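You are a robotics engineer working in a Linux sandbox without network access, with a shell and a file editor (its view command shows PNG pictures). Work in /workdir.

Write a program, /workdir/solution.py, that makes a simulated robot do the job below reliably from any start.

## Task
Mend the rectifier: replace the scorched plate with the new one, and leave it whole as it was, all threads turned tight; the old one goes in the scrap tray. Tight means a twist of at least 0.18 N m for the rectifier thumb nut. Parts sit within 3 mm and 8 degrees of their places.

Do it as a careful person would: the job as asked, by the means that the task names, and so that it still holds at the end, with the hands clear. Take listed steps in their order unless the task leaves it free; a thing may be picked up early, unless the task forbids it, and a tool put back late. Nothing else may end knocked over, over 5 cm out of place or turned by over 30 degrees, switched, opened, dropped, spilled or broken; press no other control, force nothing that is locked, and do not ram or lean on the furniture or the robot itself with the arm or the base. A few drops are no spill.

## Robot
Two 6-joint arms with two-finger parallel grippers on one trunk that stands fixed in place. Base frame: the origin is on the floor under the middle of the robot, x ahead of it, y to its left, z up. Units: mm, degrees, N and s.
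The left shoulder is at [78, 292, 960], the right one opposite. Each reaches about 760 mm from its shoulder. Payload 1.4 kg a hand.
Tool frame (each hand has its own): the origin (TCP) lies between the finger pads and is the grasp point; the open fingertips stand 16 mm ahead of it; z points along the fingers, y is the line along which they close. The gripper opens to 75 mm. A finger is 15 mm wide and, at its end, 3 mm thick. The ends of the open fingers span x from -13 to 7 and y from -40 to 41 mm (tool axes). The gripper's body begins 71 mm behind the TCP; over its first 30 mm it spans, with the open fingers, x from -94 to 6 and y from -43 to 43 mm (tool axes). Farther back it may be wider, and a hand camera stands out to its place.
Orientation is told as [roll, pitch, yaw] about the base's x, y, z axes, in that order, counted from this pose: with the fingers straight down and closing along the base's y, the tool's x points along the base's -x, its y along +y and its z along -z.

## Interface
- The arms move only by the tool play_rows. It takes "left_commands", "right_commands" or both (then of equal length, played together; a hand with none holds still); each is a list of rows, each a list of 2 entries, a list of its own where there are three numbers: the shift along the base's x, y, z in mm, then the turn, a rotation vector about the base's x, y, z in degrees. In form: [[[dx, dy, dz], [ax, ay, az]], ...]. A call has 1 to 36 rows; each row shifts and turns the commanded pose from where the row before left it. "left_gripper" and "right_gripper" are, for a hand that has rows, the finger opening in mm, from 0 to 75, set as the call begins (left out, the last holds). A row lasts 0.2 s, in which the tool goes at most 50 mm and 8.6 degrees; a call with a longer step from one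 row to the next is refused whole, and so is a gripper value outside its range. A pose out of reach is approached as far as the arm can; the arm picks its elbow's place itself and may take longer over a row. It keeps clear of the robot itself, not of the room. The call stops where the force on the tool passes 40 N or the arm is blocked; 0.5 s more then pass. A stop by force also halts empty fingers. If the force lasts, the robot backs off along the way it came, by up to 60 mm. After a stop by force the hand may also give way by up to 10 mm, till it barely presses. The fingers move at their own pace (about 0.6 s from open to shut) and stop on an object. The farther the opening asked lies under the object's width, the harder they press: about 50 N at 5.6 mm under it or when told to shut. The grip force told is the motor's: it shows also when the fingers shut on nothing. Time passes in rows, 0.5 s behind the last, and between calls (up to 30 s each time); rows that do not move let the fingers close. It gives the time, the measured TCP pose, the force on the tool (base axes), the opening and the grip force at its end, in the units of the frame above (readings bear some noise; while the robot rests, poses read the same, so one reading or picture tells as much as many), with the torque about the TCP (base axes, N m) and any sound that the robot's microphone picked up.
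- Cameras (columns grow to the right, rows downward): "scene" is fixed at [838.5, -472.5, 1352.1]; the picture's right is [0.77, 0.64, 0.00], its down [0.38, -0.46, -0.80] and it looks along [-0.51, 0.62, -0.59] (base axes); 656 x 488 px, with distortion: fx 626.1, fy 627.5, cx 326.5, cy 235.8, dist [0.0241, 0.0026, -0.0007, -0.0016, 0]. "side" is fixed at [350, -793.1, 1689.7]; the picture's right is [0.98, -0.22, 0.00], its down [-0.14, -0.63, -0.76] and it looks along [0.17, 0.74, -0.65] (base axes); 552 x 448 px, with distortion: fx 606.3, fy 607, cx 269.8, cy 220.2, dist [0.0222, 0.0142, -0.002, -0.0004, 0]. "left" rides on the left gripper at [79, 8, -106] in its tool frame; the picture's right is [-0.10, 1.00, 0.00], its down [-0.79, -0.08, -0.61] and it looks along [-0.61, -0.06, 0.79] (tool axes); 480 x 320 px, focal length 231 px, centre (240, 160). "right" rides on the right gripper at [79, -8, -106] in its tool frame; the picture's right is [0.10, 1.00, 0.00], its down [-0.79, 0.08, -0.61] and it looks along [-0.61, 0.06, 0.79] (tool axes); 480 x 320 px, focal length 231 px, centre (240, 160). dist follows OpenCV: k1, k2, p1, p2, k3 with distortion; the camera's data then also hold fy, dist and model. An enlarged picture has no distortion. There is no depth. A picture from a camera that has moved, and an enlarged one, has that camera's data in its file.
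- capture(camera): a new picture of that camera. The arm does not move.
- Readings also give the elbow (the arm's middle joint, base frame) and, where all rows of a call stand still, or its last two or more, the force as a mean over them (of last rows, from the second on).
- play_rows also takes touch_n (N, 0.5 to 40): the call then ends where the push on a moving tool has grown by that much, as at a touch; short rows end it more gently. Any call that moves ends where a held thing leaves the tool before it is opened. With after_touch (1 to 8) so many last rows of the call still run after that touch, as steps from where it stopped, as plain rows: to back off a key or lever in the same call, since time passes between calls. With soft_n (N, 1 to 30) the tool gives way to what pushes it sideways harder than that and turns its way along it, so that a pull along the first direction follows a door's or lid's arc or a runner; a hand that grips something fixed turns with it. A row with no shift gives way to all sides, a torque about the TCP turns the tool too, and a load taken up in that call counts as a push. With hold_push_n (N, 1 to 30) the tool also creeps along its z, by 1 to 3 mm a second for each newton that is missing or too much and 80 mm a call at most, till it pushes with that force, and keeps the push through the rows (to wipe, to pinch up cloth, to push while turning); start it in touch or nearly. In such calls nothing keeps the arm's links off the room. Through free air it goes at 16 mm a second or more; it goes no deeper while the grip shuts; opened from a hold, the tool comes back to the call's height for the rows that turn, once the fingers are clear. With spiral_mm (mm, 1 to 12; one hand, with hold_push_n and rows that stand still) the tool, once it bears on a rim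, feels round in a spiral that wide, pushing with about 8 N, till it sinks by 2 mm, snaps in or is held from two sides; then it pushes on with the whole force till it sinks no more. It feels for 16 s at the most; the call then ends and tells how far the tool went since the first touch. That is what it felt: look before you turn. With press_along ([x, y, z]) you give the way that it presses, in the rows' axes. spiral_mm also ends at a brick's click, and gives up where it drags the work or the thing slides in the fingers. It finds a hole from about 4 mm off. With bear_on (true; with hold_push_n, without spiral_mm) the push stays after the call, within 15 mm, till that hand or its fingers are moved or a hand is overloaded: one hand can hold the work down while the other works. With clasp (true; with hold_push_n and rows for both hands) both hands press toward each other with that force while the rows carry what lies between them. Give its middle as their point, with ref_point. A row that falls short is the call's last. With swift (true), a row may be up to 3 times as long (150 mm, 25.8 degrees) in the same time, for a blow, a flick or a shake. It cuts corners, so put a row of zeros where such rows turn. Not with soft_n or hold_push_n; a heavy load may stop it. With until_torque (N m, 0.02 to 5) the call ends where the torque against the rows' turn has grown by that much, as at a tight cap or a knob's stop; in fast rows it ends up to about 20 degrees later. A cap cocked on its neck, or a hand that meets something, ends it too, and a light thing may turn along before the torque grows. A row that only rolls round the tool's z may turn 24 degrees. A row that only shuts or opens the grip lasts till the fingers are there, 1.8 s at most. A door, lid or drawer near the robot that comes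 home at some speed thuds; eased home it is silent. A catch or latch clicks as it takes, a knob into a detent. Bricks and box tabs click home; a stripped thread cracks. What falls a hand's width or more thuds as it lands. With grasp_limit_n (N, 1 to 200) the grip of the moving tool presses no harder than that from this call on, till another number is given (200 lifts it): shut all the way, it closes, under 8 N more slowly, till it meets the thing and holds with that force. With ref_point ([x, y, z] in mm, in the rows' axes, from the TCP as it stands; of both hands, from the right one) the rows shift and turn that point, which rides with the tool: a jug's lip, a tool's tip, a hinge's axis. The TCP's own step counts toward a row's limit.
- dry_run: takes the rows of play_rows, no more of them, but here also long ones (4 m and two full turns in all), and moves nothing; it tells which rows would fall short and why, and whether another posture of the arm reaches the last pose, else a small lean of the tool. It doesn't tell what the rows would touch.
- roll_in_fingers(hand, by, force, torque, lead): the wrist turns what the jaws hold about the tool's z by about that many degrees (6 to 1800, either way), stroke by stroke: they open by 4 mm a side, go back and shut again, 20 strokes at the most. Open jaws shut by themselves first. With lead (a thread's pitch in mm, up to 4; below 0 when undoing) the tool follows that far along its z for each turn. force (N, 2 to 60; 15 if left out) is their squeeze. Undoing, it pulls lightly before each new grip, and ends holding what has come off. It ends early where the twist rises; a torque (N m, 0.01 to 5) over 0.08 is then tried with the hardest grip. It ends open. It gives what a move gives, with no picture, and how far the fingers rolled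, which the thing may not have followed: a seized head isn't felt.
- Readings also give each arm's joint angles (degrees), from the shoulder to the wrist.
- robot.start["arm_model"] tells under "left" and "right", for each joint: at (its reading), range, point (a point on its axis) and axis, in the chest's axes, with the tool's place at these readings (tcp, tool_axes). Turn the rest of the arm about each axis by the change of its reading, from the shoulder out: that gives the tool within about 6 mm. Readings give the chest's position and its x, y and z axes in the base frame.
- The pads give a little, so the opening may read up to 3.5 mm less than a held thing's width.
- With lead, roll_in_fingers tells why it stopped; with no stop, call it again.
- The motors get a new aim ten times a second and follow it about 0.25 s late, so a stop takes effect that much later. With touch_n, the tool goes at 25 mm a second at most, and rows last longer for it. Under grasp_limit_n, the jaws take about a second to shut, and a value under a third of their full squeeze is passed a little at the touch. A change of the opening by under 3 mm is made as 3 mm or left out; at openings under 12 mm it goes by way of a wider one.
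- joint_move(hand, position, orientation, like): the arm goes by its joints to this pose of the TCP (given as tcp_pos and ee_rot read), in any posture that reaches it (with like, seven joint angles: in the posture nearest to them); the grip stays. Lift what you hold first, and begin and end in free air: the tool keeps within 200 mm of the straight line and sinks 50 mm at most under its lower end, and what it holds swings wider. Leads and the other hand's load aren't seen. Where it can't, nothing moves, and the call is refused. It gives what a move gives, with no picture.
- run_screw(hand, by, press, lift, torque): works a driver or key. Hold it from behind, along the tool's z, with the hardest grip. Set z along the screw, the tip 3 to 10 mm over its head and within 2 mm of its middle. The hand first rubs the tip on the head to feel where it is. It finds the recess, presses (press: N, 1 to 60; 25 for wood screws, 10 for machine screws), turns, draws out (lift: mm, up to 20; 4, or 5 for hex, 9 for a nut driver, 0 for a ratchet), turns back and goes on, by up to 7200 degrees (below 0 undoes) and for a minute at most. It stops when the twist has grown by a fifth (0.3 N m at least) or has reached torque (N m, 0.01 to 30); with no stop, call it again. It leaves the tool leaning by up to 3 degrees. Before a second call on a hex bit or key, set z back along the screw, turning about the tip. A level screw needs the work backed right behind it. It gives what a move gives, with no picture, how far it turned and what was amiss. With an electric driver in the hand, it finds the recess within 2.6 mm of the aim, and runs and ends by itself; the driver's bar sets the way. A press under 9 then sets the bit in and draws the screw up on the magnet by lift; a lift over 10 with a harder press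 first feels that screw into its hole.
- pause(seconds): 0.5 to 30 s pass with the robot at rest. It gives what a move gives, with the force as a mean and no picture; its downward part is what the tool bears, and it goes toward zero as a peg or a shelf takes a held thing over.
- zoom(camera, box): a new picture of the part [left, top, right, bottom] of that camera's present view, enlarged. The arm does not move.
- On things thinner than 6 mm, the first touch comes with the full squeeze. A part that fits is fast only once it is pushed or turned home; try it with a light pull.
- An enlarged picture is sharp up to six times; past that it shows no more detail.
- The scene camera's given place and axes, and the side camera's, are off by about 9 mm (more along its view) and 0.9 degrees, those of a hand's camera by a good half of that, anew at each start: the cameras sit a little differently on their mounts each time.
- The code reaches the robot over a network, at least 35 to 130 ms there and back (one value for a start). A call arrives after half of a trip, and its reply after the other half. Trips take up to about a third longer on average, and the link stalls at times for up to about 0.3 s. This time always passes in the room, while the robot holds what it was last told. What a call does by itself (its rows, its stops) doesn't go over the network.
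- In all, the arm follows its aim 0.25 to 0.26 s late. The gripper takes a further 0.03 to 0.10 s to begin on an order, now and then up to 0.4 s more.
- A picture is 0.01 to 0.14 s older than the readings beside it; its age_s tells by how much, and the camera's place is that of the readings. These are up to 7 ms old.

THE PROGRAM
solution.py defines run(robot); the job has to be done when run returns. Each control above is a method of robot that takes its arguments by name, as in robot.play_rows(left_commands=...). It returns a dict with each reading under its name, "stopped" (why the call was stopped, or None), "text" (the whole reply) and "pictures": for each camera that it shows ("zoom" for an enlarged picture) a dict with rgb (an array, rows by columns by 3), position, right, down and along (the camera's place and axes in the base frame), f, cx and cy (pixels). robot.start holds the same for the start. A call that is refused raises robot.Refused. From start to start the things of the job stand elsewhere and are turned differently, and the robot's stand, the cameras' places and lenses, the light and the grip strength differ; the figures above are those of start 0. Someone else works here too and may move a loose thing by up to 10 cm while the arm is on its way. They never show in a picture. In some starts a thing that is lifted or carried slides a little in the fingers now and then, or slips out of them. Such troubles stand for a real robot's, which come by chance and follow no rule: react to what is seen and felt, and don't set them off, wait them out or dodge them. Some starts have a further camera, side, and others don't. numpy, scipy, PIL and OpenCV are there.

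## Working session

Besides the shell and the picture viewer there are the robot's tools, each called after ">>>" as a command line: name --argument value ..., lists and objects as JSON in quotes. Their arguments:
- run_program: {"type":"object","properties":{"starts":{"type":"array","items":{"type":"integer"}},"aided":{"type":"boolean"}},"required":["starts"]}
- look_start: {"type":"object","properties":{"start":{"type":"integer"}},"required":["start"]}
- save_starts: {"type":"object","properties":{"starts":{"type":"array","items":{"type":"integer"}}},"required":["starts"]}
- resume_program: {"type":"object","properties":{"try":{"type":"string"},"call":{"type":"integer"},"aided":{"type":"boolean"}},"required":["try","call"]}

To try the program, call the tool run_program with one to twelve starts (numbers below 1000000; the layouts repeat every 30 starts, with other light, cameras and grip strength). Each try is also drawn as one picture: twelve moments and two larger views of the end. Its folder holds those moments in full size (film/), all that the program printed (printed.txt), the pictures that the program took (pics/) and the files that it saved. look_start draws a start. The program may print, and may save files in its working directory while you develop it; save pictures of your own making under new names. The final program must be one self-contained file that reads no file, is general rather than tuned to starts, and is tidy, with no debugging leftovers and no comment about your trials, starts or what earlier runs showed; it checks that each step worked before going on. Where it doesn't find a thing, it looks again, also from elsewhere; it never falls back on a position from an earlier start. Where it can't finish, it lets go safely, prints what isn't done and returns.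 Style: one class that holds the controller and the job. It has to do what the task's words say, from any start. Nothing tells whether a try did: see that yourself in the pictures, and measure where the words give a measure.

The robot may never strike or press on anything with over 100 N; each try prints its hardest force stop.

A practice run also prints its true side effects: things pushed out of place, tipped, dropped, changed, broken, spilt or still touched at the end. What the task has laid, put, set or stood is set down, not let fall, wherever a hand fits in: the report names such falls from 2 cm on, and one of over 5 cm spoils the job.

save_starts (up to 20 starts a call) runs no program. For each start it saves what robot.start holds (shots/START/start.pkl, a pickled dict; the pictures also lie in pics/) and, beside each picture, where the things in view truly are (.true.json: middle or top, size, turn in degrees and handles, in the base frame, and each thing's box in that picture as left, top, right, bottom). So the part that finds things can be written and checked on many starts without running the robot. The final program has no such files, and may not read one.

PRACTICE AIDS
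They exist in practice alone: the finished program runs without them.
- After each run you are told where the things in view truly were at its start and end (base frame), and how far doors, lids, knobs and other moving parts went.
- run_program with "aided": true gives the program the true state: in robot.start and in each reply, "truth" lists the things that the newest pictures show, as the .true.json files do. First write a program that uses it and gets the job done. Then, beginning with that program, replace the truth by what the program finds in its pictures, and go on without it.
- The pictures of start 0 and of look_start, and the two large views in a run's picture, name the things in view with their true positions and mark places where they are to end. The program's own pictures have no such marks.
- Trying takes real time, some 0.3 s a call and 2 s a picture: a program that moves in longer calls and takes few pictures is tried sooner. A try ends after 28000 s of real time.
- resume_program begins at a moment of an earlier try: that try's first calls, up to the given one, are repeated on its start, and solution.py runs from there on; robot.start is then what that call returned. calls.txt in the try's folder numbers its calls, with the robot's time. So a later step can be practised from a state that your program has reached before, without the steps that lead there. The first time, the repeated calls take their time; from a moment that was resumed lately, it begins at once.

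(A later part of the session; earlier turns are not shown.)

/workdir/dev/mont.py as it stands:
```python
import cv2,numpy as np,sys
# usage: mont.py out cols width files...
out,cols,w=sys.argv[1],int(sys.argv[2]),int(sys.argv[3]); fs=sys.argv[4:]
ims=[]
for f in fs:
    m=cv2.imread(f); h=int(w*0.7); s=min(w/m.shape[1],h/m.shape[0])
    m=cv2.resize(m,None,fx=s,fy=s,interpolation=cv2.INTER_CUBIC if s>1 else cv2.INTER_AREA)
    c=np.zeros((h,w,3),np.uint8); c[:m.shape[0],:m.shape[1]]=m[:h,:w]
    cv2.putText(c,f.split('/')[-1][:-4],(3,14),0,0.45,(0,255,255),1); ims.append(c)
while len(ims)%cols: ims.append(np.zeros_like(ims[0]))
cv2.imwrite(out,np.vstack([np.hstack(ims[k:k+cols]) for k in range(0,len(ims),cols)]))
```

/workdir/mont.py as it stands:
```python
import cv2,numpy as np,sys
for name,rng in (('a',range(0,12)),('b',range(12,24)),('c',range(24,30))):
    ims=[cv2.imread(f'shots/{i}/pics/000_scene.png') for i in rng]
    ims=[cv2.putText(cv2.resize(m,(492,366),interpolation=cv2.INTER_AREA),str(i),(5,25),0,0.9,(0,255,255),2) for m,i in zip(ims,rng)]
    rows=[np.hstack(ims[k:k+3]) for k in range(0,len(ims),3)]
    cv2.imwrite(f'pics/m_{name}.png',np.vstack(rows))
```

```bash
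cd /workdir; cat > dev/base.py <<'E'
import numpy as np, cv2, pickle, time
from scipy.spatial.transform import Rotation
DOWN = np.diag([-1.0, 1.0, -1.0])
JOINTS = [0, 1, 3, 4, 5, 6]
def rot(v): return cv2.Rodrigues(np.asarray(v, float).reshape(3, 1))[0]
def rotvec(R): return Rotation.from_matrix(R).as_rotvec()
def rpy(r): return Rotation.from_euler('xyz', r, degrees=True).as_matrix() @ DOWN
class Arm:
    def __init__(s, start, hand='left'):
        m = start['arm_model'][hand]
        s.at = np.array(m['at'])[JOINTS]; s.range = np.array(m['range'])[JOINTS]
        chest = np.array(start['chest position'])
        s.points = np.array(m['point'])[JOINTS] + chest
        s.axes = np.array(m['axis'])[JOINTS]; s.axes /= np.linalg.norm(s.axes, axis=1)[:, None]
        s.tcp = np.array(m['tcp']) + chest
        s.R = Rotation.from_matrix(np.array(m['tool_axes']).T).as_matrix()
    def fk(s, q, jac=False):
        R, t = np.eye(3), np.zeros(3); ax = []; pt = []
        for a, p, d in zip(s.axes, s.points, np.radians(q - s.at)):
            ax.append(R @ a); pt.append(R @ p + t)
            Q = rot(a * d); t = t + R @ (p - Q @ p); R = R @ Q
        p = R @ s.tcp + t
        if not jac: return p, R @ s.R
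        ax = np.array(ax)
        return p, R @ s.R, np.radians(np.hstack([np.cross(ax, p - np.array(pt)), ax]).T)
    def ik(s, p, R, q):
        q = np.array(q, float); W = np.array([1, 1, 1, 200, 200, 200.])
        lo = s.range[:, 0] + 1; lo[2] = 20; hi = s.range[:, 1] - 1
        for _ in range(60):
            a, B, J = s.fk(q, True)
            e = W * np.r_[p - a, rotvec(R @ B.T)]
            if np.linalg.norm(e) < 1e-3: break
            J = W[:, None] * J
            d = np.linalg.solve(J.T @ J + 1e-3 * np.eye(6), J.T @ e)
            q = np.clip(q + d / max(1, np.abs(d).max() / 15), lo, hi)
        return q, np.linalg.norm(e)
    def joints(s, r):
        q = np.array(r['left_joint angles'])[JOINTS]
        a, B, J = s.fk(q, True)
        e = np.r_[np.array(r['left_tcp_pos']) - a, rotvec(rpy(r['left_ee_rot']) @ B.T)]
        W = 1 / np.array([.15, .15, .15, .001, .001, .001])
        J = W[:, None] * J
        return q + np.linalg.solve(J.T @ J + np.eye(6) / .04 ** 2, J.T @ (W * e))
E
cat > dev/exp2.py <<'E'
log=[]
def run(robot):
    try: run2(robot)
    finally: pickle.dump((robot.start,log),open('log.pkl','wb'))
def run2(robot):
    s=robot.start
    A=Arm(s)
    T={t['name']:t for t in s['truth']}
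    c=np.array(T['rectifier thumb nut']['centre'])
    st={'q':A.at.copy()}
    def play(qs,tag,**k):
        p,R=A.fk(st['q']); rows=[]
        for q in qs:
            p2,R2=A.fk(q); rows.append([list(p2-p),list(np.degrees(rotvec(R2@R.T)))]); p,R=p2,R2
        r=robot.play_rows(left_commands=rows,**k)
        st['q']=np.array(qs[-1])
        log.append((tag,st['q'].copy(),r))
        return r
    def line(q,tag,**k):
        a=st['q'].copy(); n=int(np.ceil(max(np.abs(q-a).max()/3,2)))
        return play([a+(q-a)*i/n for i in range(1,n+1)],tag,**k)
    def pic(tag,box=None):
        t0=time.time()
        r=robot.zoom(camera='left',box=box) if box else robot.capture(camera='left')
        r['wall']=time.time()-t0
        log.append((tag,st['q'].copy(),r))
    q0,_=A.ik(c+[0,0,45],rpy([0,-20,-45]),A.at)
    q1,_=A.ik(c+[-40,40,90],rpy([0,-20,-45]),A.at)
    line(q1,'go'); line(q0,'go')
    d=np.array([.3,1.2,-.65,-.75,.8,.8])
    rng=np.random.default_rng(0)
    for name,per,n,hi,lo in (('A',1,14,2.2,.8),('B',2,10,1.6,.6),('C',1,28,2.0,.8),('D',1,14,3.0,1.0)):
      for i in range(6):
        q=q0+rng.uniform(-1,1,6)*[1.5,.6,1,1.5,1.5,2]
        a=st['q'].copy()
        seq=[a+(q-a)*k/2 for k in range(1,3)]
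        sg=rng.choice([-1,1])
        for k in range(n):
            seq+=[q+sg*d*(-1)**k*(hi+(lo-hi)*k/(n-1))]*per
        play(seq+[q],'dither'+name)
        if i<4: pic('pic',[120,20,360,180])
    for g in (75,50,30,16,0):
        play([st['q']]*3,'grip',left_gripper=g)
        pic('finger',[150,90,330,210])
    pic('full')
E
cat dev/base.py dev/exp2.py > solution.py
```

```text
(no output)
```

>>> run_program --starts '[3,0,10]' --aided true

```text
start 3: the program ran to its end; ended at 132 s after 53 calls; force stops 0; side effects: none; picture: runs/007_start3/film.png
truly, at the start (base frame, mm): black lug middle [468.0, 199.0, 776.0], turned -45.0 degrees; rectifier plate middle [477.0, 209.0, 784.0], turned -45.0 degrees; plate spacer middle [477.0, 209.0, 792.0], turned -45.0 degrees; rectifier plate middle [477.0, 209.0, 800.0], turned -45.0 degrees; plate spacer middle [477.0, 209.0, 808.0], turned -45.0 degrees; new plate middle [368.0, 311.0, 760.0], turned -45.0 degrees; plate spacer middle [477.0, 209.0, 824.0], turned -45.0 degrees; rectifier plate middle [477.0, 209.0, 832.0], turned -45.0 degrees; red lug middle [468.0, 199.0, 840.0], turned -45.0 degrees; stack insulator middle [477.0, 209.0, 848.0], turned -45.0 degrees; pressure ring middle [477.0, 209.0, 856.0], turned -45.0 degrees; rectifier thumb nut middle [477.0, 209.0, 867.0], turned -45.0 degrees; scorched plate middle [477.0, 209.0, 816.0], turned -45.0 degrees; scrap top [555.0, 105.0, 744.0], turned -51.0 degrees; plate rest middle [368.0, 311.0, 751.0], turned -45.0 degrees; vacuum tube middle [442.0, 421.0, 787.0], turned -45.0 degrees
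truly, at the end (base frame, mm): black lug middle [468.0, 199.0, 776.0], turned -45.0 degrees; rectifier plate middle [477.0, 209.0, 784.0], turned -45.0 degrees; plate spacer middle [477.0, 209.0, 792.0], turned -45.0 degrees; rectifier plate middle [477.0, 209.0, 800.0], turned -45.0 degrees; plate spacer middle [477.0, 209.0, 808.0], turned -45.0 degrees; new plate middle [368.0, 311.0, 760.0], turned -45.0 degrees; plate spacer middle [477.0, 209.0, 824.0], turned -45.0 degrees; rectifier plate middle [477.0, 209.0, 832.0], turned -45.0 degrees; red lug middle [468.0, 199.0, 840.0], turned -45.0 degrees; stack insulator middle [477.0, 209.0, 848.0], turned -45.0 degrees; pressure ring middle [477.0, 209.0, 856.0], turned -45.0 degrees; rectifier thumb nut middle [477.0, 209.0, 867.0], turned -45.0 degrees; scorched plate middle [477.0, 209.0, 816.0], turned -45.0 degrees; scrap top [555.0, 105.0, 744.0], turned -51.0 degrees; rectifier block middle [477.0, 209.0, 809.0], turned -45.0 degrees; vacuum tube middle [548.0, 315.0, 787.0], turned -45.0 degrees

start 0: the program ran to its end; ended at 135 s after 53 calls; force stops 0; side effects: none; picture: runs/007_start0/film.png
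truly, at the start (base frame, mm): black lug middle [538.0, 129.0, 776.0], turned -45.0 degrees; rectifier plate middle [548.0, 138.0, 784.0], turned -45.0 degrees; rectifier plate middle [548.0, 138.0, 800.0], turned -45.0 degrees; new plate middle [438.0, 241.0, 760.0], turned -45.0 degrees; rectifier plate middle [548.0, 138.0, 832.0], turned -45.0 degrees; red lug middle [538.0, 129.0, 840.0], turned -45.0 degrees; stack insulator middle [548.0, 138.0, 848.0], turned -45.0 degrees; pressure ring middle [548.0, 138.0, 856.0], turned -45.0 degrees; rectifier thumb nut middle [548.0, 138.0, 867.0], turned -45.0 degrees; scorched plate middle [548.0, 138.0, 816.0], turned -45.0 degrees; scrap top [621.0, -15.0, 744.0], turned -44.0 degrees; plate rest middle [438.0, 241.0, 751.0], turned -45.0 degrees; vacuum tube middle [477.0, 386.0, 785.0], turned -45.0 degrees; vacuum tube middle [513.0, 350.0, 787.0], turned -45.0 degrees; vacuum tube middle [548.0, 315.0, 789.0], turned -45.0 degrees; rectifier block middle [548.0, 138.0, 809.0], turned -45.0 degrees
truly, at the end (base frame, mm): black lug middle [538.0, 129.0, 776.0], turned -45.0 degrees; rectifier plate middle [548.0, 138.0, 784.0], turned -45.0 degrees; rectifier plate middle [548.0, 138.0, 800.0], turned -45.0 degrees; new plate middle [438.0, 241.0, 760.0], turned -45.0 degrees; rectifier plate middle [548.0, 138.0, 832.0], turned -45.0 degrees; red lug middle [538.0, 129.0, 840.0], turned -45.0 degrees; stack insulator middle [548.0, 138.0, 848.0], turned -45.0 degrees; pressure ring middle [548.0, 138.0, 856.0], turned -45.0 degrees; rectifier thumb nut middle [548.0, 138.0, 867.0], turned -45.0 degrees; scorched plate middle [548.0, 138.0, 816.0], turned -45.0 degrees; scrap top [621.0, -15.0, 744.0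], turned -44.0 degrees; rectifier block middle [548.0, 138.0, 809.0], turned -45.0 degrees; vacuum tube middle [619.0, 244.0, 787.0], turned -45.0 degrees; vacuum tube middle [583.0, 280.0, 785.0], turned -45.0 degrees; vacuum tube middle [548.0, 315.0, 789.0], turned -45.0 degrees; tube rack middle [566.0, 297.0, 749.0], turned -45.0 degrees

start 10: the program ran to its end; ended at 135 s after 53 calls; force stops 0; side effects: none; picture: runs/007_start10/film.png
truly, at the start (base frame, mm): black lug middle [468.0, 58.0, 776.0], turned -45.0 degrees; rectifier plate middle [477.0, 67.0, 784.0], turned -45.0 degrees; rectifier plate middle [477.0, 67.0, 800.0], turned -45.0 degrees; new plate middle [368.0, 170.0, 760.0], turned -45.0 degrees; rectifier plate middle [477.0, 67.0, 832.0], turned -45.0 degrees; red lug middle [468.0, 58.0, 840.0], turned -45.0 degrees; stack insulator middle [477.0, 67.0, 848.0], turned -45.0 degrees; pressure ring middle [477.0, 67.0, 856.0], turned -45.0 degrees; rectifier thumb nut middle [477.0, 67.0, 867.0], turned -45.0 degrees; scorched plate middle [477.0, 67.0, 816.0], turned -45.0 degrees; scrap top [578.0, -48.0, 744.0], turned -8.0 degrees; plate rest middle [368.0, 170.0, 751.0], turned -45.0 degrees; vacuum tube middle [442.0, 279.0, 787.0], turned -45.0 degrees; vacuum tube middle [406.0, 315.0, 785.0], turned -45.0 degrees; vacuum tube middle [477.0, 244.0, 789.0], turned -45.0 degrees; vacuum tube middle [513.0, 209.0, 785.0], turned -45.0 degrees
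truly, at the end (base frame, mm): black lug middle [468.0, 58.0, 776.0], turned -45.0 degrees; rectifier plate middle [477.0, 67.0, 784.0], turned -45.0 degrees; rectifier plate middle [477.0, 67.0, 800.0], turned -45.0 degrees; new plate middle [368.0, 170.0, 760.0], turned -45.0 degrees; rectifier plate middle [477.0, 67.0, 832.0], turned -45.0 degrees; red lug middle [468.0, 58.0, 840.0], turned -45.0 degrees; stack insulator middle [477.0, 67.0, 848.0], turned -45.0 degrees; pressure ring middle [477.0, 67.0, 856.0], turned -45.0 degrees; rectifier thumb nut middle [477.0, 67.0, 867.0], turned -45.0 degrees; scorched plate middle [477.0, 67.0, 816.0], turned -45.0 degrees; scrap top [578.0, -48.0, 744.0], turned -8.0 degrees; rectifier block middle [477.0, 67.0, 809.0], turned -45.0 degrees; vacuum tube middle [548.0, 173.0, 787.0], turned -45.0 degrees; vacuum tube middle [513.0, 209.0, 785.0], turned -45.0 degrees; vacuum tube middle [477.0, 244.0, 789.0], turned -45.0 degrees; tube rack middle [495.0, 226.0, 749.0], turned -45.0 degrees
```

```bash
cd /workdir; cat > dev/an2.py <<'E'
import sys,glob; sys.path.insert(0,'dev')
from base import *
np.set_printoptions(precision=2,suppress=True,linewidth=200)
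for run in sorted(glob.glob('runs/007_*')):
    s,log=pickle.load(open(run+'/log.pkl','rb')); A=Arm(s)
    print(run,'pic wall',np.mean([l[2]['wall'] for l in log if 'wall' in l[2]]))
    for nm in 'ABCD':
        L=[l for l in log if l[0]=='dither'+nm]
        if not L: continue
        E=np.array([A.joints(r)-q for _,q,r in L]); P=np.array([np.array(r['left_tcp_pos'])-A.fk(q)[0] for _,q,r in L])
        print(nm,'mean',E.mean(0),'std',E.std(0),'pos',P.mean(0),P.std(0))
E
python3 dev/an2.py
```

```text
runs/007_start0 pic wall 1.1983662518587979
A mean [ 0.04  0.34 -0.02  0.05  0.03  0.03] std [0.07 0.2  0.19 0.19 0.04 0.07] pos [-0.59 -0.21 -2.88] [0.48 0.82 1.56]
B mean [ 0.08  0.4   0.19 -0.13  0.09  0.07] std [0.05 0.11 0.14 0.1  0.05 0.04] pos [-0.67 -0.31 -4.34] [0.86 0.38 1.18]
C mean [ 0.02  0.64 -0.   -0.03  0.02  0.03] std [0.12 0.25 0.3  0.21 0.09 0.04] pos [-0.47  0.01 -5.45] [0.56 1.33 3.32]
D mean [ 0.1   0.75 -0.34  0.1   0.02  0.09] std [0.09 0.32 0.47 0.15 0.04 0.09] pos [-0.25 -0.86 -4.9 ] [1.75 0.79 4.77]
runs/007_start10 pic wall 1.2174784378571943
A mean [-0.02  0.13  0.2  -0.12 -0.01  0.03] std [0.08 0.22 0.27 0.17 0.12 0.03] pos [-0.41  0.29 -1.99] [1.17 0.97 1.74]
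B mean [ 0.06  0.22  0.17  0.04  0.05 -0.01] std [0.05 0.11 0.14 0.1  0.05 0.1 ] pos [-1.11  0.22 -2.7 ] [0.66 0.4  1.32]
C mean [ 0.04  0.09  0.24 -0.03  0.02  0.05] std [0.12 0.28 0.2  0.15 0.12 0.04] pos [-1.07  0.25 -1.88] [0.81 1.19 2.4 ]
D mean [ 0.02  0.1   0.31 -0.06  0.09  0.01] std [0.09 0.27 0.2  0.1  0.05 0.06] pos [-1.02  0.64 -2.31] [0.9  0.71 2.33]
runs/007_start3 pic wall 1.0937364209781995
A mean [ 0.    0.    0.49 -0.15 -0.09  0.01] std [0.1  0.19 0.27 0.15 0.17 0.12] pos [-1.81  0.08 -2.32] [1.32 0.58 1.09]
B mean [ 0.06  0.2   0.3  -0.18  0.05  0.12] std [0.06 0.16 0.17 0.2  0.09 0.05] pos [-1.   -0.14 -2.78] [0.66 0.3  0.91]
C mean [ 0.01  0.05  0.31 -0.04 -0.01  0.06] std [0.08 0.13 0.22 0.17 0.11 0.13] pos [-1.44  0.09 -1.73] [0.46 0.64 1.17]
D mean [ 0.01  0.15  0.37 -0.14  0.02  0.03] std [0.1  0.24 0.47 0.2  0.07 0.07] pos [-1.42  0.18 -2.82] [1.28 0.73 0.93]
```

```bash
cd /workdir; ls runs/007_start0/pics/*.png | tr '\n' ' ' | sed 's#runs/007_start0/pics/##g'; for r in 0 3 10; do ls runs/007_start$r/pics/*zoom.png | sed -n '1p;17p;20p'; done > /tmp/l; python3 dev/mont.py pics/a.png 3 600 $(cat /tmp/l)
```

```text
000_left.png 000_right.png 000_scene.png 000_side.png 005_zoom.png 008_zoom.png 010_zoom.png 013_zoom.png 019_zoom.png 022_zoom.png 025_zoom.png 028_zoom.png 035_zoom.png 038_zoom.png 041_zoom.png 044_zoom.png 050_zoom.png 053_zoom.png 055_zoom.png 058_zoom.png 063_zoom.png 065_zoom.png 067_zoom.png 069_zoom.png 072_zoom.png 073_left.png 
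```

View /workdir/pics/a.png

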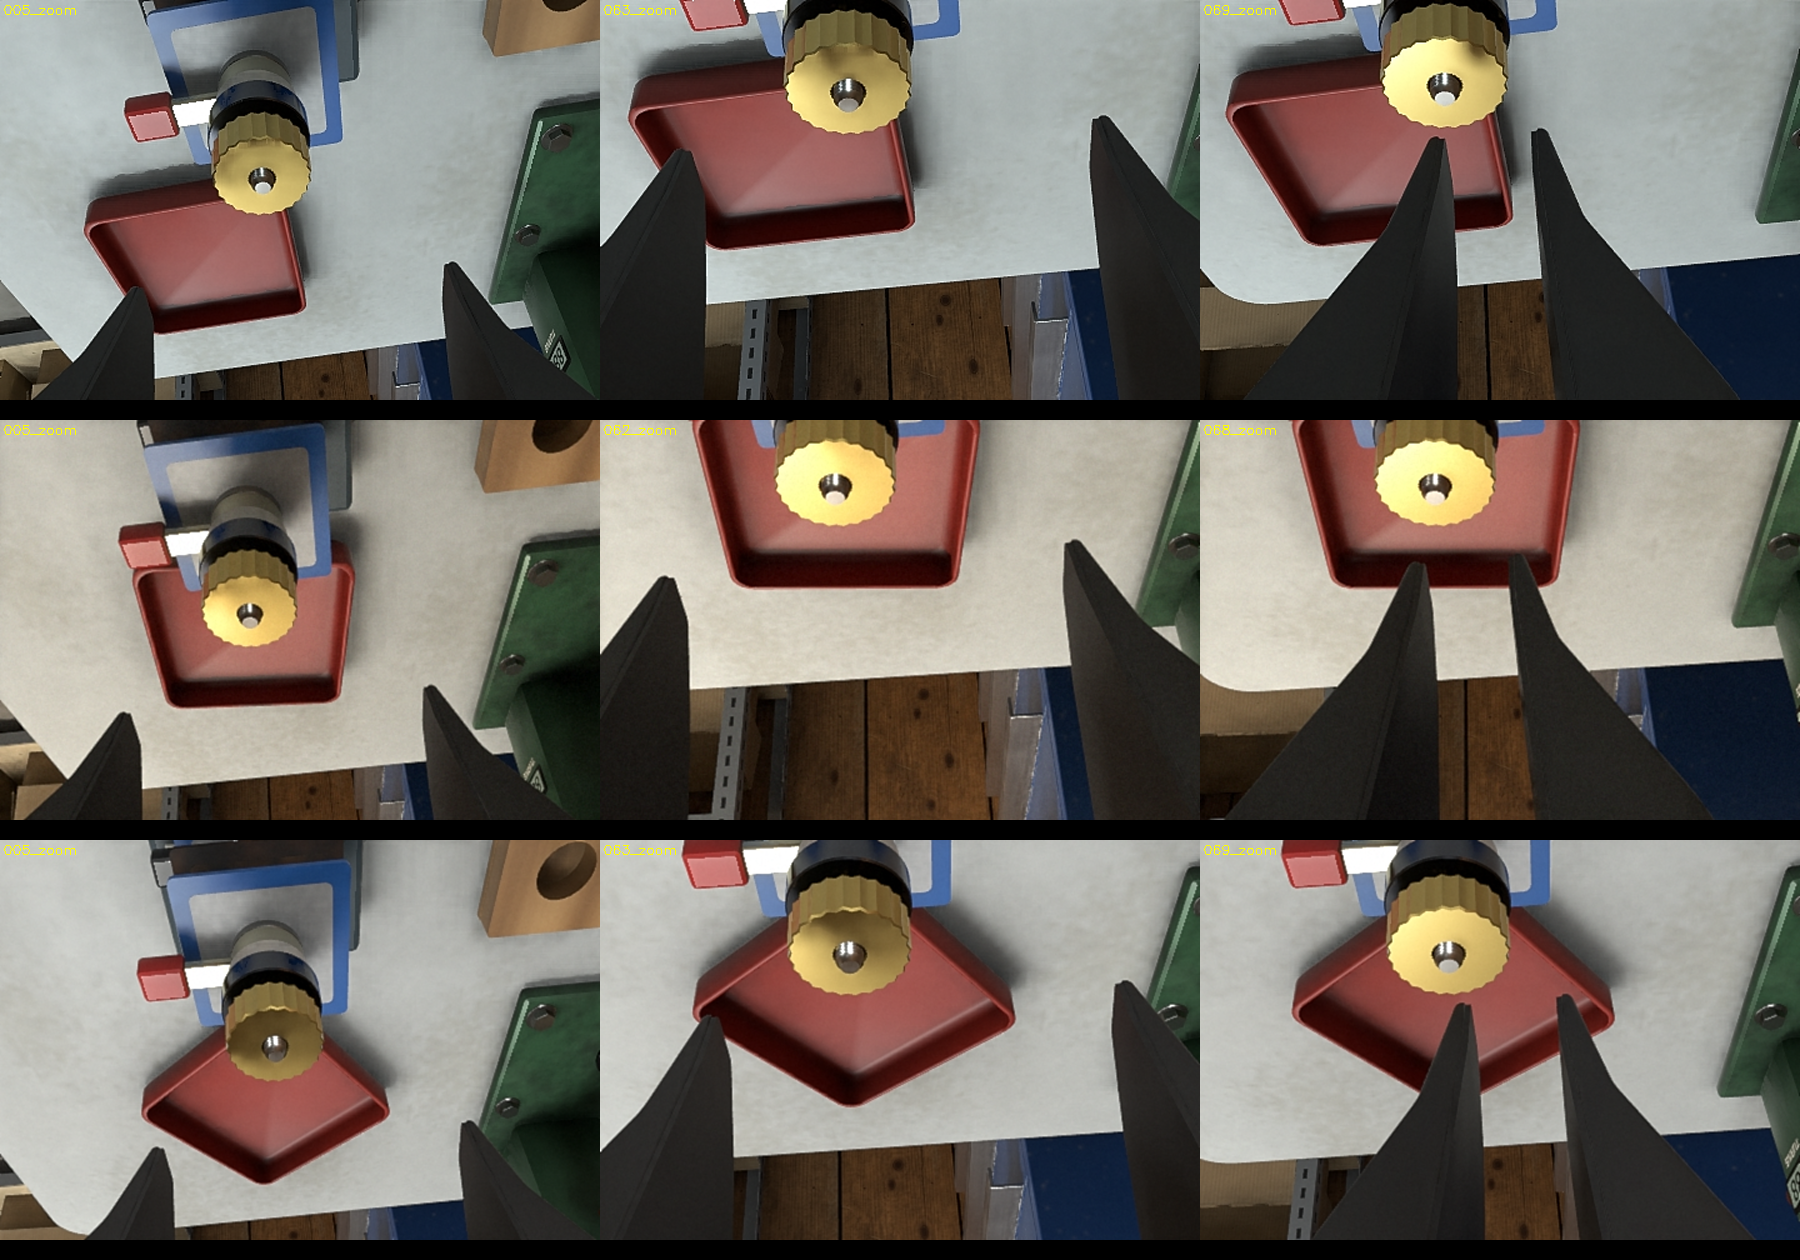

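```bash
cd /workdir; cat > dev/vis.py <<'E'
import numpy as np, cv2
from base import *
from scipy.ndimage import map_coordinates
def frame(R=None, p=(0,0,0)):
    T=np.eye(4); T[:3,3]=p
    if R is not None: T[:3,:3]=R
    return T
def inv(T): return frame(T[:3,:3].T, -T[:3,:3].T@T[:3,3])
def apply(T,P): return np.asarray(P,float)@T[:3,:3].T+T[:3,3]
def nudge(x): return frame(rot(x[3:]),x[:3])
def twist(T): return np.r_[T[:3,3],rotvec(T[:3,:3])]
def yawed(p,deg): return frame(rot([0,0,np.radians(deg)]),p)
class View:
    def __init__(s,pic):
        s.rgb=pic['rgb'].astype(np.float32); s.f=pic['f']; s.c=np.array([pic['cx'],pic['cy']])-0.5
        s.told=frame(Rotation.from_matrix(np.array([pic['right'],pic['down'],pic['along']]).T).as_matrix(),pic['position'])
        s.blue=cv2.GaussianBlur(s.rgb[...,2]-s.rgb[...,0],(0,0),0.8)
    def project(s,P): return s.c+s.f*P[...,:2]/P[...,2:]
    def inside(s,uv,m=2): return (uv[...,0]>m)&(uv[...,1]>m)&(uv[...,0]<s.rgb.shape[1]-1-m)&(uv[...,1]<s.rgb.shape[0]-1-m)
def sample(img,uv):
    uv=uv.astype(np.float32)
    return cv2.remap(img,uv[...,0],uv[...,1],cv2.INTER_LINEAR,borderMode=cv2.BORDER_REPLICATE)
def hidden(P,eye,solids):
    out=np.zeros(len(P),bool); D=eye-P
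    for kind,cx,cy,a,b,z0,z1 in solids:
        for z in np.linspace(z0,z1,2+int((z1-z0)/1.5)):
            t=(z-P[:,2])/D[:,2]; X=P[:,0]+t*D[:,0]-cx; Y=P[:,1]+t*D[:,1]-cy
            out|=(t>2e-3)&((np.hypot(X,Y)<a) if kind=='round' else (abs(X)<a)&(abs(Y)<b))
    return out
def plate_edges(z,eye,inner=20.0,half=1.0,outer=25.0,step=1.0):
    P,T,N=[],[],[]
    for k in range(4):
        n=np.array([np.cos(k*np.pi/2),np.sin(k*np.pi/2),0]); t=np.array([-n[1],n[0],0])
        for r,ext,sg,zz in ((outer,22,1,z-half if eye@n>outer else z+half),(inner,17,-1,z+half)):
            u=np.arange(-ext,ext+.1,step)
            P.append(n*r+u[:,None]*t+[0,0,zz]); T.append(np.tile(t,(len(u),1))); N.append(np.tile(sg*n,(len(u),1)))
    return np.vstack(P),np.vstack(T),np.vstack(N)
def normals(v,X,P,T,N):
    uv=v.project(apply(X,P)); t=v.project(apply(X,P+0.1*T))-uv
    n=np.c_[t[:,1],-t[:,0]]; n/=np.linalg.norm(n,axis=1)[:,None]+1e-9
    n*=np.sign(np.sum(n*(v.project(apply(X,P+0.1*N))-uv),1))[:,None]
    return uv,n
def jac(v,X,P,n):
    C=apply(X,P); g=np.c_[n,-np.sum(n*C[:,:2],1)/C[:,2]]*(v.f/C[:,2:])
    g=g@X[:3,:3]
    return np.hstack([g,np.cross(P,g)])
def fit_blue(v,X,model,prior=(20,20,20,.1,.1,.1),coarse=0,dbg=None):
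    X0=X.copy()
    if coarse:
        P,T,N=model(inv(X)[:3,3]); uv,n=normals(v,X,P,T,N)
        b=cv2.GaussianBlur(v.blue,(0,0),1.5); best=(-1e9,)
        g=np.arange(-coarse,coarse+1,2.0); S=np.stack(np.meshgrid(g,g),-1).reshape(-1,1,2)
        c=apply(X,P.mean(0)); u0=v.project(c)
        for sc in (.92,.96,1,1.04,1.08):
            w=u0+(uv[::3]-u0)*sc+S
            d=np.clip(sample(b,w-2*n[::3])-sample(b,w+2*n[::3]),-30,30)*v.inside(w)
            k=d.sum(1).argmax()
            if d[k].sum()>best[0]: best=(d[k].sum(),sc,S[k,0])
        _,sc,sh=best
        X=X.copy(); X[:3,3]+=np.r_[(u0+sh-v.c)/v.f,1]*c[2]/sc-c
    Ip=np.diag(1/np.array(prior)**2.)
    for reach in (7,6,4,3,2,2):
        P,T,N=model(inv(X)[:3,3]); uv,n=normals(v,X,P,T,N)
        ok=v.inside(uv,4); P,uv,n=P[ok],uv[ok],n[ok]
        o=np.arange(-reach-1.5,reach+1.6,0.5)
        prof=sample(v.blue,uv[:,None]+o[:,None]*n[:,None])
        g=prof[:,:-4]-prof[:,4:]; o=o[2:-2]
        k=g[:,1:-1].argmax(1)+1; i=np.arange(len(k))
        a,b,c=g[i,k-1],g[i,k],g[i,k+1]
        good=(b>12)&(b>=a)&(b>=c)
        d=o[k]+0.25*(a-c)/np.minimum(a-2*b+c,-1e-6)
        tgt=uv+d[:,None]*n
        for it in range(4):
            r=np.sum((tgt-v.project(apply(X,P)))*n,1); J=jac(v,X,P,n)
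            w=good/(1+(r/(reach/5))**2)**2/0.5**2
            H=J.T@(w[:,None]*J)+Ip
            X=X@nudge(np.linalg.solve(H,J.T@(w*r)-Ip@twist(inv(X0)@X)))
    inl=good&(abs(r)<1)
    if dbg is not None: dbg.update(P=P,r=r,good=good,tgt=tgt,inl=inl,n=n)
    return X,H,inl.sum()/len(inl),np.sqrt(np.mean(r[inl]**2))
UPPER=[('round',0,0,11.5,0,92,104),('round',0,0,12.5,0,104,112),('round',0,0,14.5,0,112,120),('round',0,0,13.5,0,120,134),('box',0,-20,4,12,98,102),('box',0,-32,6,7,96,104)]
def stack_model(levels=(92,),**k):
    def m(eye):
        E=[plate_edges(z,eye,**k) for z in levels]
        P,T,N=(np.vstack(x) for x in zip(*E))
        ok=~hidden(P,eye,UPPER+[('box',0,0,25.6,25.6,z-1,z+1) for z in (44,60,76,92) if z not in levels[:0]][:0]) 
        for z in (60,76,92):
            ok&=~(hidden(P,eye,[('box',0,0,26,26,z-1,z+1)])&(P[:,2]<z-3))
        return P[ok],T[ok],N[ok]
    return m
def draw(v,X,P,scale=3,col=(0,255,0),im=None):
    if im is None: im=cv2.resize(v.rgb[...,::-1].astype(np.uint8),None,fx=scale,fy=scale,interpolation=cv2.INTER_CUBIC)
    for u in (v.project(apply(X,P))+0.5)*scale-0.5:
        cv2.circle(im,(int(round(u[0])),int(round(u[1]))),0,col,-1)
    return im
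def circle(r,z,n=90,c=(0,0)):
    a=np.linspace(0,2*np.pi,n,endpoint=False); return np.c_[c[0]+r*np.cos(a),c[1]+r*np.sin(a),np.full(n,z)]
E
cat > dev/an3.py <<'E'
import sys,glob; sys.path.insert(0,'dev')
from vis import *
np.set_printoptions(precision=2,suppress=True,linewidth=200)
for run in sorted(glob.glob('runs/007_*')):
    s,log=pickle.load(open(run+'/log.pkl','rb')); A=Arm(s)
    c=[t for t in s['truth'] if t['name']=='scorched plate'][0]['centre']
    S=yawed([c[0],c[1],740],-45); D=[];Q=[]
    for tag,q,r in log:
        if tag.startswith('dither'): last=r
        if tag!='pic': continue
        v=View(r['pictures']['zoom']); dbg={}
        X,H,fr,rms=fit_blue(v,inv(v.told)@S,stack_model(),coarse=60,dbg=dbg)
        C=S@inv(X); tip=apply(inv(v.told),np.array(last['left_tcp_pos']))
        D.append(np.r_[apply(C,tip)-last['left_tcp_pos'],np.degrees(rotvec(C[:3,:3]@v.told[:3,:3].T)),fr,rms]); Q.append(A.joints(last))
    D=np.array(D); Q=np.array(Q); print(run); print(D[:8]); print('mean',D.mean(0),'std',D.std(0), [k for k in r if k!='pictures'])
    print('sigma',np.sqrt(np.diag(np.linalg.inv(H)))*[1,1,1,57,57,57])
    P=dbg['P']; 
    for nm,m in (('outer',abs(P[:,:2]).max(1)>22),('inner',abs(P[:,:2]).max(1)<21)):
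        print(nm,[np.round(np.median(dbg['r'][m&dbg['inl']&(sg*P[:,a]>19.9)&(abs(P[:,a])>abs(P[:,1-a]))]),2) for a in (0,1) for sg in (-1,1)])
im=draw(v,X,np.vstack([dbg['P'],circle(13,134),circle(2,137),circle(14,120),circle(11,96),circle(12,104)]))
cv2.imwrite('pics/a.png',im[:700,300:1100])
E
python3 dev/an3.py
```

```text
runs/007_start0
[[ 1.63  0.36  1.09  2.75 -0.02 -3.04  0.97  0.23]
 [ 1.92  1.19  0.72  2.24 -0.54 -3.08  1.    0.36]
 [ 1.62  0.34  1.33  2.43 -0.05 -3.12  0.98  0.25]
 [ 1.77  0.72  1.27  2.27 -0.06 -3.08  0.98  0.26]
 [ 1.79  0.76  1.01  2.18 -0.25 -3.08  0.98  0.32]
 [ 1.47 -0.49  1.67  2.41 -0.06 -3.23  0.99  0.26]
 [ 1.81 -0.25  0.69  2.65 -0.18 -3.18  0.98  0.22]
 [ 1.62  1.37  1.32  2.34 -0.08 -2.92  0.96  0.31]]
mean [ 1.74  0.63  1.12  2.46 -0.22 -3.07  0.98  0.3 ] std [0.31 0.68 0.29 0.22 0.14 0.08 0.01 0.04] ['stopped', 'text', 'taken', 'truth', 'wall']
sigma [0.36 0.36 0.13 0.23 0.18 0.08]
outer [np.float64(-0.08), np.float64(-0.05), np.float64(-0.08), np.float64(-0.08)]
inner [np.float64(-0.57), np.float64(-0.27), np.float64(-0.15), np.float64(-0.16)]
runs/007_start10
[[-4.53  7.04 -4.14  3.78  1.08  1.06  0.99  0.32]
 [-4.41  7.31 -3.22  4.18  0.86  0.93  0.99  0.38]
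 [-4.34  6.23 -2.36  4.08  1.56  0.85  1.    0.28]
 [-4.4   7.08 -2.74  3.66  1.68  0.88  1.    0.32]
 [-4.54  6.74 -2.76  3.99  1.44  0.93  1.    0.33]
 [-4.72  5.96 -2.97  3.93  1.48  0.8   1.    0.3 ]
 [-4.76  6.74 -3.95  3.85  0.94  0.85  0.99  0.39]
 [-4.38  6.99 -3.37  3.8   1.66  1.06  1.    0.3 ]]
mean [-4.51  6.9  -3.16  3.96  1.22  0.92  1.    0.34] std [0.27 0.61 0.45 0.15 0.3  0.08 0.   0.04] ['stopped', 'text', 'taken', 'truth', 'wall']
sigma [0.37 0.39 0.13 0.24 0.19 0.1 ]
outer [np.float64(-0.06), np.float64(0.1), np.float64(-0.06), np.float64(-0.18)]
inner [np.float64(-0.57), np.float64(-0.03), np.float64(-0.05), np.float64(-0.37)]
runs/007_start3
[[ 0.67  6.17  4.38  1.03 -0.11 -1.15  0.97  0.33]
 [ 1.71  8.    4.    0.58 -0.24 -1.08  0.99  0.3 ]
 [ 0.91  5.92  4.72  0.64 -0.17 -1.17  0.98  0.29]
 [ 1.3   6.49  4.7   0.61 -0.05 -1.2   0.98  0.29]
 [ 1.26  5.84  4.51  0.85 -0.12 -1.19  0.99  0.32]
 [ 1.32  6.86  4.96  0.68 -0.07 -1.03  0.98  0.3 ]
 [ 1.02  6.63  4.38  1.14 -0.02 -1.19  0.97  0.29]
 [ 0.87  6.46  4.7   0.45 -0.02 -1.16  0.98  0.29]]
mean [ 1.12  6.37  4.53  0.74 -0.11 -1.17  0.98  0.31] std [0.27 0.58 0.21 0.17 0.07 0.08 0.01 0.02] ['stopped', 'text', 'taken', 'truth', 'wall']
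sigma [0.37 0.38 0.15 0.24 0.18 0.09]
outer [np.float64(-0.39), np.float64(-0.06), np.float64(-0.14), np.float64(-0.11)]
inner [np.float64(-0.09), np.float64(-0.48), np.float64(-0.15), np.float64(-0.08)]
```

View /workdir/pics/a.png

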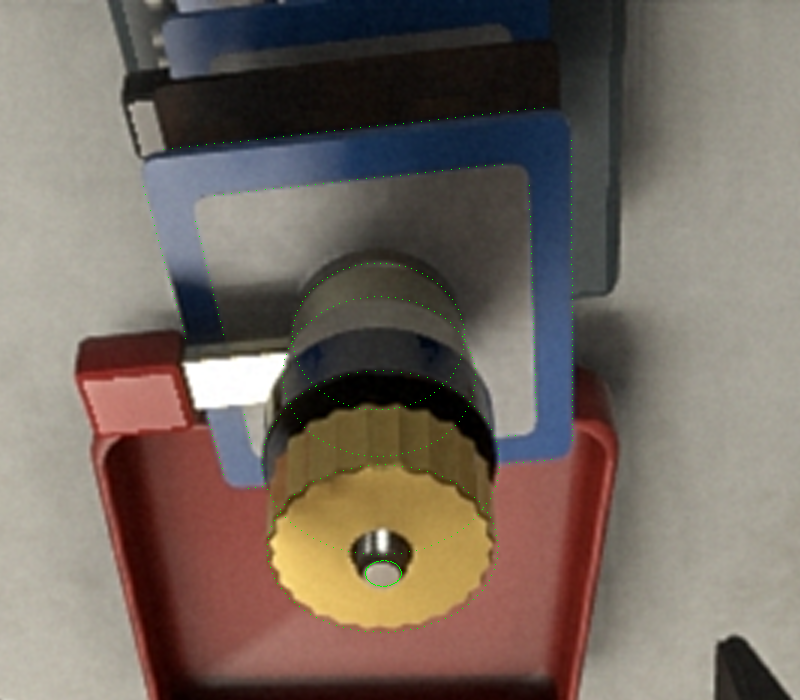

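```bash
cd /workdir; cat > dev/exp3.py <<'E'
log=[]
def run(robot):
    try: run2(robot)
    finally: pickle.dump((robot.start,log),open('log.pkl','wb'))
def run2(robot):
    s=robot.start
    A=Arm(s)
    T={t['name']:t for t in s['truth']}
    c=np.array(T['scorched plate']['centre']); npl=np.array(T['new plate']['centre'])
    st={'q':A.at.copy()}
    def play(qs,tag,**k):
        p,R=A.fk(st['q']); rows=[]
        for q in qs:
            p2,R2=A.fk(q); rows.append([list(p2-p),list(np.degrees(rotvec(R2@R.T)))]); p,R=p2,R2
        r=robot.play_rows(left_commands=rows,**k)
        st['q']=np.array(qs[-1]); st['r']=r
        log.append((tag,st['q'].copy(),r))
        return r
    def line(q,tag,**k):
        a=st['q'].copy(); p,R=A.fk(a); p2,R2=A.fk(q)
        n=int(np.ceil(max(np.abs(q-a).max()/5,np.linalg.norm(p2-p)/30,np.degrees(np.linalg.norm(rotvec(R2@R.T)))/6,2)))
        return play([a+(q-a)*i/n for i in range(1,n+1)]+[q],tag,**k)
    def pic(tag,X,half=55):
        p=np.array(st['r']['left_tcp_pos']); R=rpy(st['r']['left_ee_rot'])
        C=frame(R,p)@mount; d=apply(inv(C),X); u=np.array([240,160])+231.3*d[:2]/d[2]
        h=min(160,half*231.3/d[2]+18); u=np.clip(u,[1.5*h,h],[480-1.5*h,320-h])
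        r=robot.zoom(camera='left',box=[int(u[0]-1.5*h),int(u[1]-h),int(u[0]+1.5*h),int(u[1]+h)])
        log.append((tag,st['q'].copy(),r))
    mount=inv(frame(rpy(s['left_ee_rot']),s['left_tcp_pos']))@View(s['pictures']['left']).told
    rng=np.random.default_rng(1)
    line(A.ik(np.array([380,200,1000]),rpy([0,-10,-45]),A.at)[0],'go')
    for tag,X,zmin,poses in (('stack',c+[0,0,10],925,[(-45,20,0),(-45,20,0),(-45,20,60),(-75,20,0),(-100,20,0),(-100,20,30),(-45,20,0),(-15,20,0),(15,20,0),(40,20,0),(-10,10,40),(-45,5,60),(-45,35,0),(-70,30,80),(-45,20,0)]),
                        ('new',npl,800,[(-45,20,130),(-45,20,40),(-45,20,0),(-45,20,0),(-20,20,0),(-70,20,0),(-45,0,20),(-45,30,20),(-45,20,130)])):
        for yaw,tilt,up in poses:
            R=rpy([0,-tilt,yaw]); back=np.array([np.cos(np.radians(yaw)),np.sin(np.radians(yaw)),0])
            for pull in (0,20,40,60,80):
                p=np.r_[X[:2],zmin+up]-back*(up*0.7+pull+(10 if tag=='new' else 20))+rng.uniform(-6,6,3)*[1,1,0]
                q,e=A.ik(p,R,st['q'])
                if e<.1 and q[2]>35: break
            else: continue
            line(q,'go'); pic(tag,X)
    # backlash
    q0=A.ik(np.r_[c[:2],925]+[-20,20,0],rpy([0,-20,-45]),st['q'])[0]
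    line(A.ik(np.r_[c[:2],980]+[-40,40,0],rpy([0,-20,-45]),st['q'])[0],'go')
    for j in range(6):
        for sg in (1,-1):
            e=np.zeros(6); e[j]=sg*(2 if j<3 else 4)
            play([q0+e*.5,q0+e,q0+e,q0+e,q0+e*.5,q0-e*.2,q0-e*.2],'go') if (j or sg<0) else (line(q0+e,'go'),play([q0+e*.5,q0-e*.2,q0-e*.2],'go'))
            pic(f'back',c+[0,0,10],40)
    p=s['pictures']['scene']; d=np.array([400,200,960])-p['position']
    yaw=np.degrees(np.arctan2(d[1],d[0]))-90
    if abs(yaw)<40:
        line(A.ik(np.array([400,200,960]),rpy([0,0,yaw]),st['q'])[0],'go',left_gripper=0)
        v=View(p); u=v.project(apply(inv(v.told),np.array(st['r']['left_tcp_pos'])+[15,0,20]))
        for h in (55,):
            r=robot.zoom(camera='scene',box=[int(u[0]-1.34*h),int(u[1]-h),int(u[0]+1.34*h),int(u[1]+h)]); log.append(('side',st['q'],r))
E
cat dev/base.py dev/vis.py dev/exp3.py | grep -v "^from base" > solution.py
```

```text
(no output)
```

>>> run_program --starts '[3,12,15,16]' --aided true

```text
start 3: the program ran to its end; ended at 84 s after 77 calls; force stops 0; side effects: none; picture: runs/008_start3/film.png
truly, at the start (base frame, mm): black lug middle [468.0, 199.0, 776.0], turned -45.0 degrees; rectifier plate middle [477.0, 209.0, 784.0], turned -45.0 degrees; plate spacer middle [477.0, 209.0, 792.0], turned -45.0 degrees; rectifier plate middle [477.0, 209.0, 800.0], turned -45.0 degrees; plate spacer middle [477.0, 209.0, 808.0], turned -45.0 degrees; new plate middle [368.0, 311.0, 760.0], turned -45.0 degrees; plate spacer middle [477.0, 209.0, 824.0], turned -45.0 degrees; rectifier plate middle [477.0, 209.0, 832.0], turned -45.0 degrees; red lug middle [468.0, 199.0, 840.0], turned -45.0 degrees; stack insulator middle [477.0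, 209.0, 848.0], turned -45.0 degrees; pressure ring middle [477.0, 209.0, 856.0], turned -45.0 degrees; rectifier thumb nut middle [477.0, 209.0, 867.0], turned -45.0 degrees; scorched plate middle [477.0, 209.0, 816.0], turned -45.0 degrees; scrap top [555.0, 105.0, 744.0], turned -51.0 degrees; plate rest middle [368.0, 311.0, 751.0], turned -45.0 degrees; vacuum tube middle [442.0, 421.0, 787.0], turned -45.0 degrees
truly, at the end (base frame, mm): black lug middle [468.0, 199.0, 776.0], turned -45.0 degrees; rectifier plate middle [477.0, 209.0, 784.0], turned -45.0 degrees; plate spacer middle [477.0, 209.0, 792.0], turned -45.0 degrees; rectifier plate middle [477.0, 209.0, 800.0], turned -45.0 degrees; plate spacer middle [477.0, 209.0, 808.0], turned -45.0 degrees; new plate middle [368.0, 311.0, 760.0], turned -45.0 degrees; plate spacer middle [477.0, 209.0, 824.0], turned -45.0 degrees; rectifier plate middle [477.0, 209.0, 832.0], turned -45.0 degrees; red lug middle [468.0, 199.0, 840.0], turned -45.0 degrees; stack insulator middle [477.0, 209.0, 848.0], turned -45.0 degrees; pressure ring middle [477.0, 209.0, 856.0], turned -45.0 degrees; rectifier thumb nut middle [477.0, 209.0, 867.0], turned -45.0 degrees; scorched plate middle [477.0, 209.0, 816.0], turned -45.0 degrees; scrap top [555.0, 105.0, 744.0], turned -51.0 degrees; rectifier block middle [477.0, 209.0, 809.0], turned -45.0 degrees; plate rest middle [368.0, 311.0, 751.0], turned -45.0 degrees

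start 12: the program ran to its end; ended at 81 s after 71 calls; force stops 0; side effects: none; picture: runs/008_start12/film.png
truly, at the start (base frame, mm): black lug middle [503.0, 22.0, 776.0], turned -45.0 degrees; rectifier plate middle [513.0, 32.0, 784.0], turned -45.0 degrees; plate spacer middle [513.0, 32.0, 792.0], turned -45.0 degrees; rectifier plate middle [513.0, 32.0, 800.0], turned -45.0 degrees; plate spacer middle [513.0, 32.0, 808.0], turned -45.0 degrees; new plate middle [403.0, 135.0, 760.0], turned -45.0 degrees; plate spacer middle [513.0, 32.0, 824.0], turned -45.0 degrees; rectifier plate middle [513.0, 32.0, 832.0], turned -45.0 degrees; red lug middle [503.0, 22.0, 840.0], turned -45.0 degrees; stack insulator middle [513.0, 32.0, 848.0], turned -45.0 degrees; pressure ring middle [513.0, 32.0, 856.0], turned -45.0 degrees; rectifier thumb nut middle [513.0, 32.0, 867.0], turned -45.0 degrees; scorched plate middle [513.0, 32.0, 816.0], turned -45.0 degrees; scrap top [569.0, -115.0, 744.0], turned -11.0 degrees; plate rest middle [403.0, 135.0, 751.0], turned -45.0 degrees; vacuum tube middle [442.0, 279.0, 785.0], turned -45.0 degrees
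truly, at the end (base frame, mm): black lug middle [503.0, 22.0, 776.0], turned -45.0 degrees; rectifier plate middle [513.0, 32.0, 784.0], turned -45.0 degrees; plate spacer middle [513.0, 32.0, 792.0], turned -45.0 degrees; rectifier plate middle [513.0, 32.0, 800.0], turned -45.0 degrees; plate spacer middle [513.0, 32.0, 808.0], turned -45.0 degrees; new plate middle [403.0, 135.0, 760.0], turned -45.0 degrees; plate spacer middle [513.0, 32.0, 824.0], turned -45.0 degrees; rectifier plate middle [513.0, 32.0, 832.0], turned -45.0 degrees; red lug middle [503.0, 22.0, 840.0], turned -45.0 degrees; stack insulator middle [513.0, 32.0, 848.0], turned -45.0 degrees; pressure ring middle [513.0, 32.0, 856.0], turned -45.0 degrees; rectifier thumb nut middle [513.0, 32.0, 867.0], turned -45.0 degrees; scorched plate middle [513.0, 32.0, 816.0], turned -45.0 degrees; scrap top [569.0, -115.0, 744.0], turned -11.0 degrees; vacuum tube middle [477.0, 244.0, 787.0], turned -45.0 degrees; vacuum tube middle [442.0, 279.0, 785.0], turned -45.0 degrees

start 15: the program ran to its end; ended at 81 s after 73 calls; force stops 0; side effects: none; picture: runs/008_start15/film.png
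truly, at the start (base frame, mm): black lug middle [538.0, 199.0, 776.0], turned -45.0 degrees; rectifier plate middle [548.0, 209.0, 784.0], turned -45.0 degrees; plate spacer middle [548.0, 209.0, 792.0], turned -45.0 degrees; rectifier plate middle [548.0, 209.0, 800.0], turned -45.0 degrees; plate spacer middle [548.0, 209.0, 808.0], turned -45.0 degrees; new plate middle [438.0, 311.0, 760.0], turned -45.0 degrees; plate spacer middle [548.0, 209.0, 824.0], turned -45.0 degrees; rectifier plate middle [548.0, 209.0, 832.0], turned -45.0 degrees; red lug middle [538.0, 199.0, 840.0], turned -45.0 degrees; stack insulator middle [548.0, 209.0, 848.0], turned -45.0 degrees; pressure ring middle [548.0, 209.0, 856.0], turned -45.0 degrees; rectifier thumb nut middle [548.0, 209.0, 867.0], turned -45.0 degrees; scorched plate middle [548.0, 209.0, 816.0], turned -45.0 degrees; scrap top [688.0, 120.0, 744.0], turned -34.0 degrees; plate rest middle [438.0, 311.0, 751.0], turned -45.0 degrees; vacuum tube middle [477.0, 456.0, 785.0], turned -45.0 degrees
truly, at the end (base frame, mm): black lug middle [538.0, 199.0, 776.0], turned -45.0 degrees; rectifier plate middle [548.0, 209.0, 784.0], turned -45.0 degrees; plate spacer middle [548.0, 209.0, 792.0], turned -45.0 degrees; rectifier plate middle [548.0, 209.0, 800.0], turned -45.0 degrees; plate spacer middle [548.0, 209.0, 808.0], turned -45.0 degrees; new plate middle [438.0, 311.0, 760.0], turned -45.0 degrees; plate spacer middle [548.0, 209.0, 824.0], turned -45.0 degrees; rectifier plate middle [548.0, 209.0, 832.0], turned -45.0 degrees; red lug middle [538.0, 199.0, 840.0], turned -45.0 degrees; stack insulator middle [548.0, 209.0, 848.0], turned -45.0 degrees; pressure ring middle [548.0, 209.0, 856.0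], turned -45.0 degrees; rectifier thumb nut middle [548.0, 209.0, 867.0], turned -45.0 degrees; scorched plate middle [548.0, 209.0, 816.0], turned -45.0 degrees; scrap top [688.0, 120.0, 744.0], turned -34.0 degrees; plate rest middle [438.0, 311.0, 751.0], turned -45.0 degrees; rectifier block middle [548.0, 209.0, 809.0], turned -45.0 degrees

start 16: the program ran to its end; ended at 86 s after 77 calls; force stops 0; side effects: none; picture: runs/008_start16/film.png
truly, at the start (base frame, mm): black lug middle [397.0, 58.0, 776.0], turned -45.0 degrees; rectifier plate middle [407.0, 67.0, 784.0], turned -45.0 degrees; rectifier plate middle [407.0, 67.0, 800.0], turned -45.0 degrees; new plate middle [297.0, 170.0, 760.0], turned -45.0 degrees; plate spacer middle [407.0, 67.0, 824.0], turned -45.0 degrees; rectifier plate middle [407.0, 67.0, 832.0], turned -45.0 degrees; red lug middle [397.0, 58.0, 840.0], turned -45.0 degrees; stack insulator middle [407.0, 67.0, 848.0], turned -45.0 degrees; pressure ring middle [407.0, 67.0, 856.0], turned -45.0 degrees; rectifier thumb nut middle [407.0, 67.0, 867.0], turned -45.0 degrees; scorched plate middle [407.0, 67.0, 816.0], turned -45.0 degrees; scrap top [474.0, -119.0, 744.0], turned -29.0 degrees; vacuum tube middle [406.0, 244.0, 789.0], turned -45.0 degrees; vacuum tube middle [371.0, 279.0, 787.0], turned -45.0 degrees; plate rest middle [297.0, 170.0, 751.0], turned -45.0 degrees; vacuum tube middle [336.0, 315.0, 785.0], turned -45.0 degrees
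truly, at the end (base frame, mm): black lug middle [397.0, 58.0, 776.0], turned -45.0 degrees; rectifier plate middle [407.0, 67.0, 784.0], turned -45.0 degrees; rectifier plate middle [407.0, 67.0, 800.0], turned -45.0 degrees; new plate middle [297.0, 170.0, 760.0], turned -45.0 degrees; plate spacer middle [407.0, 67.0, 824.0], turned -45.0 degrees; rectifier plate middle [407.0, 67.0, 832.0], turned -45.0 degrees; red lug middle [397.0, 58.0, 840.0], turned -45.0 degrees; stack insulator middle [407.0, 67.0, 848.0], turned -45.0 degrees; pressure ring middle [407.0, 67.0, 856.0], turned -45.0 degrees; rectifier thumb nut middle [407.0, 67.0, 867.0], turned -45.0 degrees; scorched plate middle [407.0, 67.0, 816.0], turned -45.0 degrees; scrap top [474.0, -119.0, 744.0], turned -29.0 degrees; vacuum tube middle [406.0, 244.0, 789.0], turned -45.0 degrees; vacuum tube middle [442.0, 209.0, 785.0], turned -45.0 degrees; vacuum tube middle [477.0, 173.0, 787.0], turned -45.0 degrees; vacuum tube middle [371.0, 279.0, 787.0], turned -45.0 degrees
```

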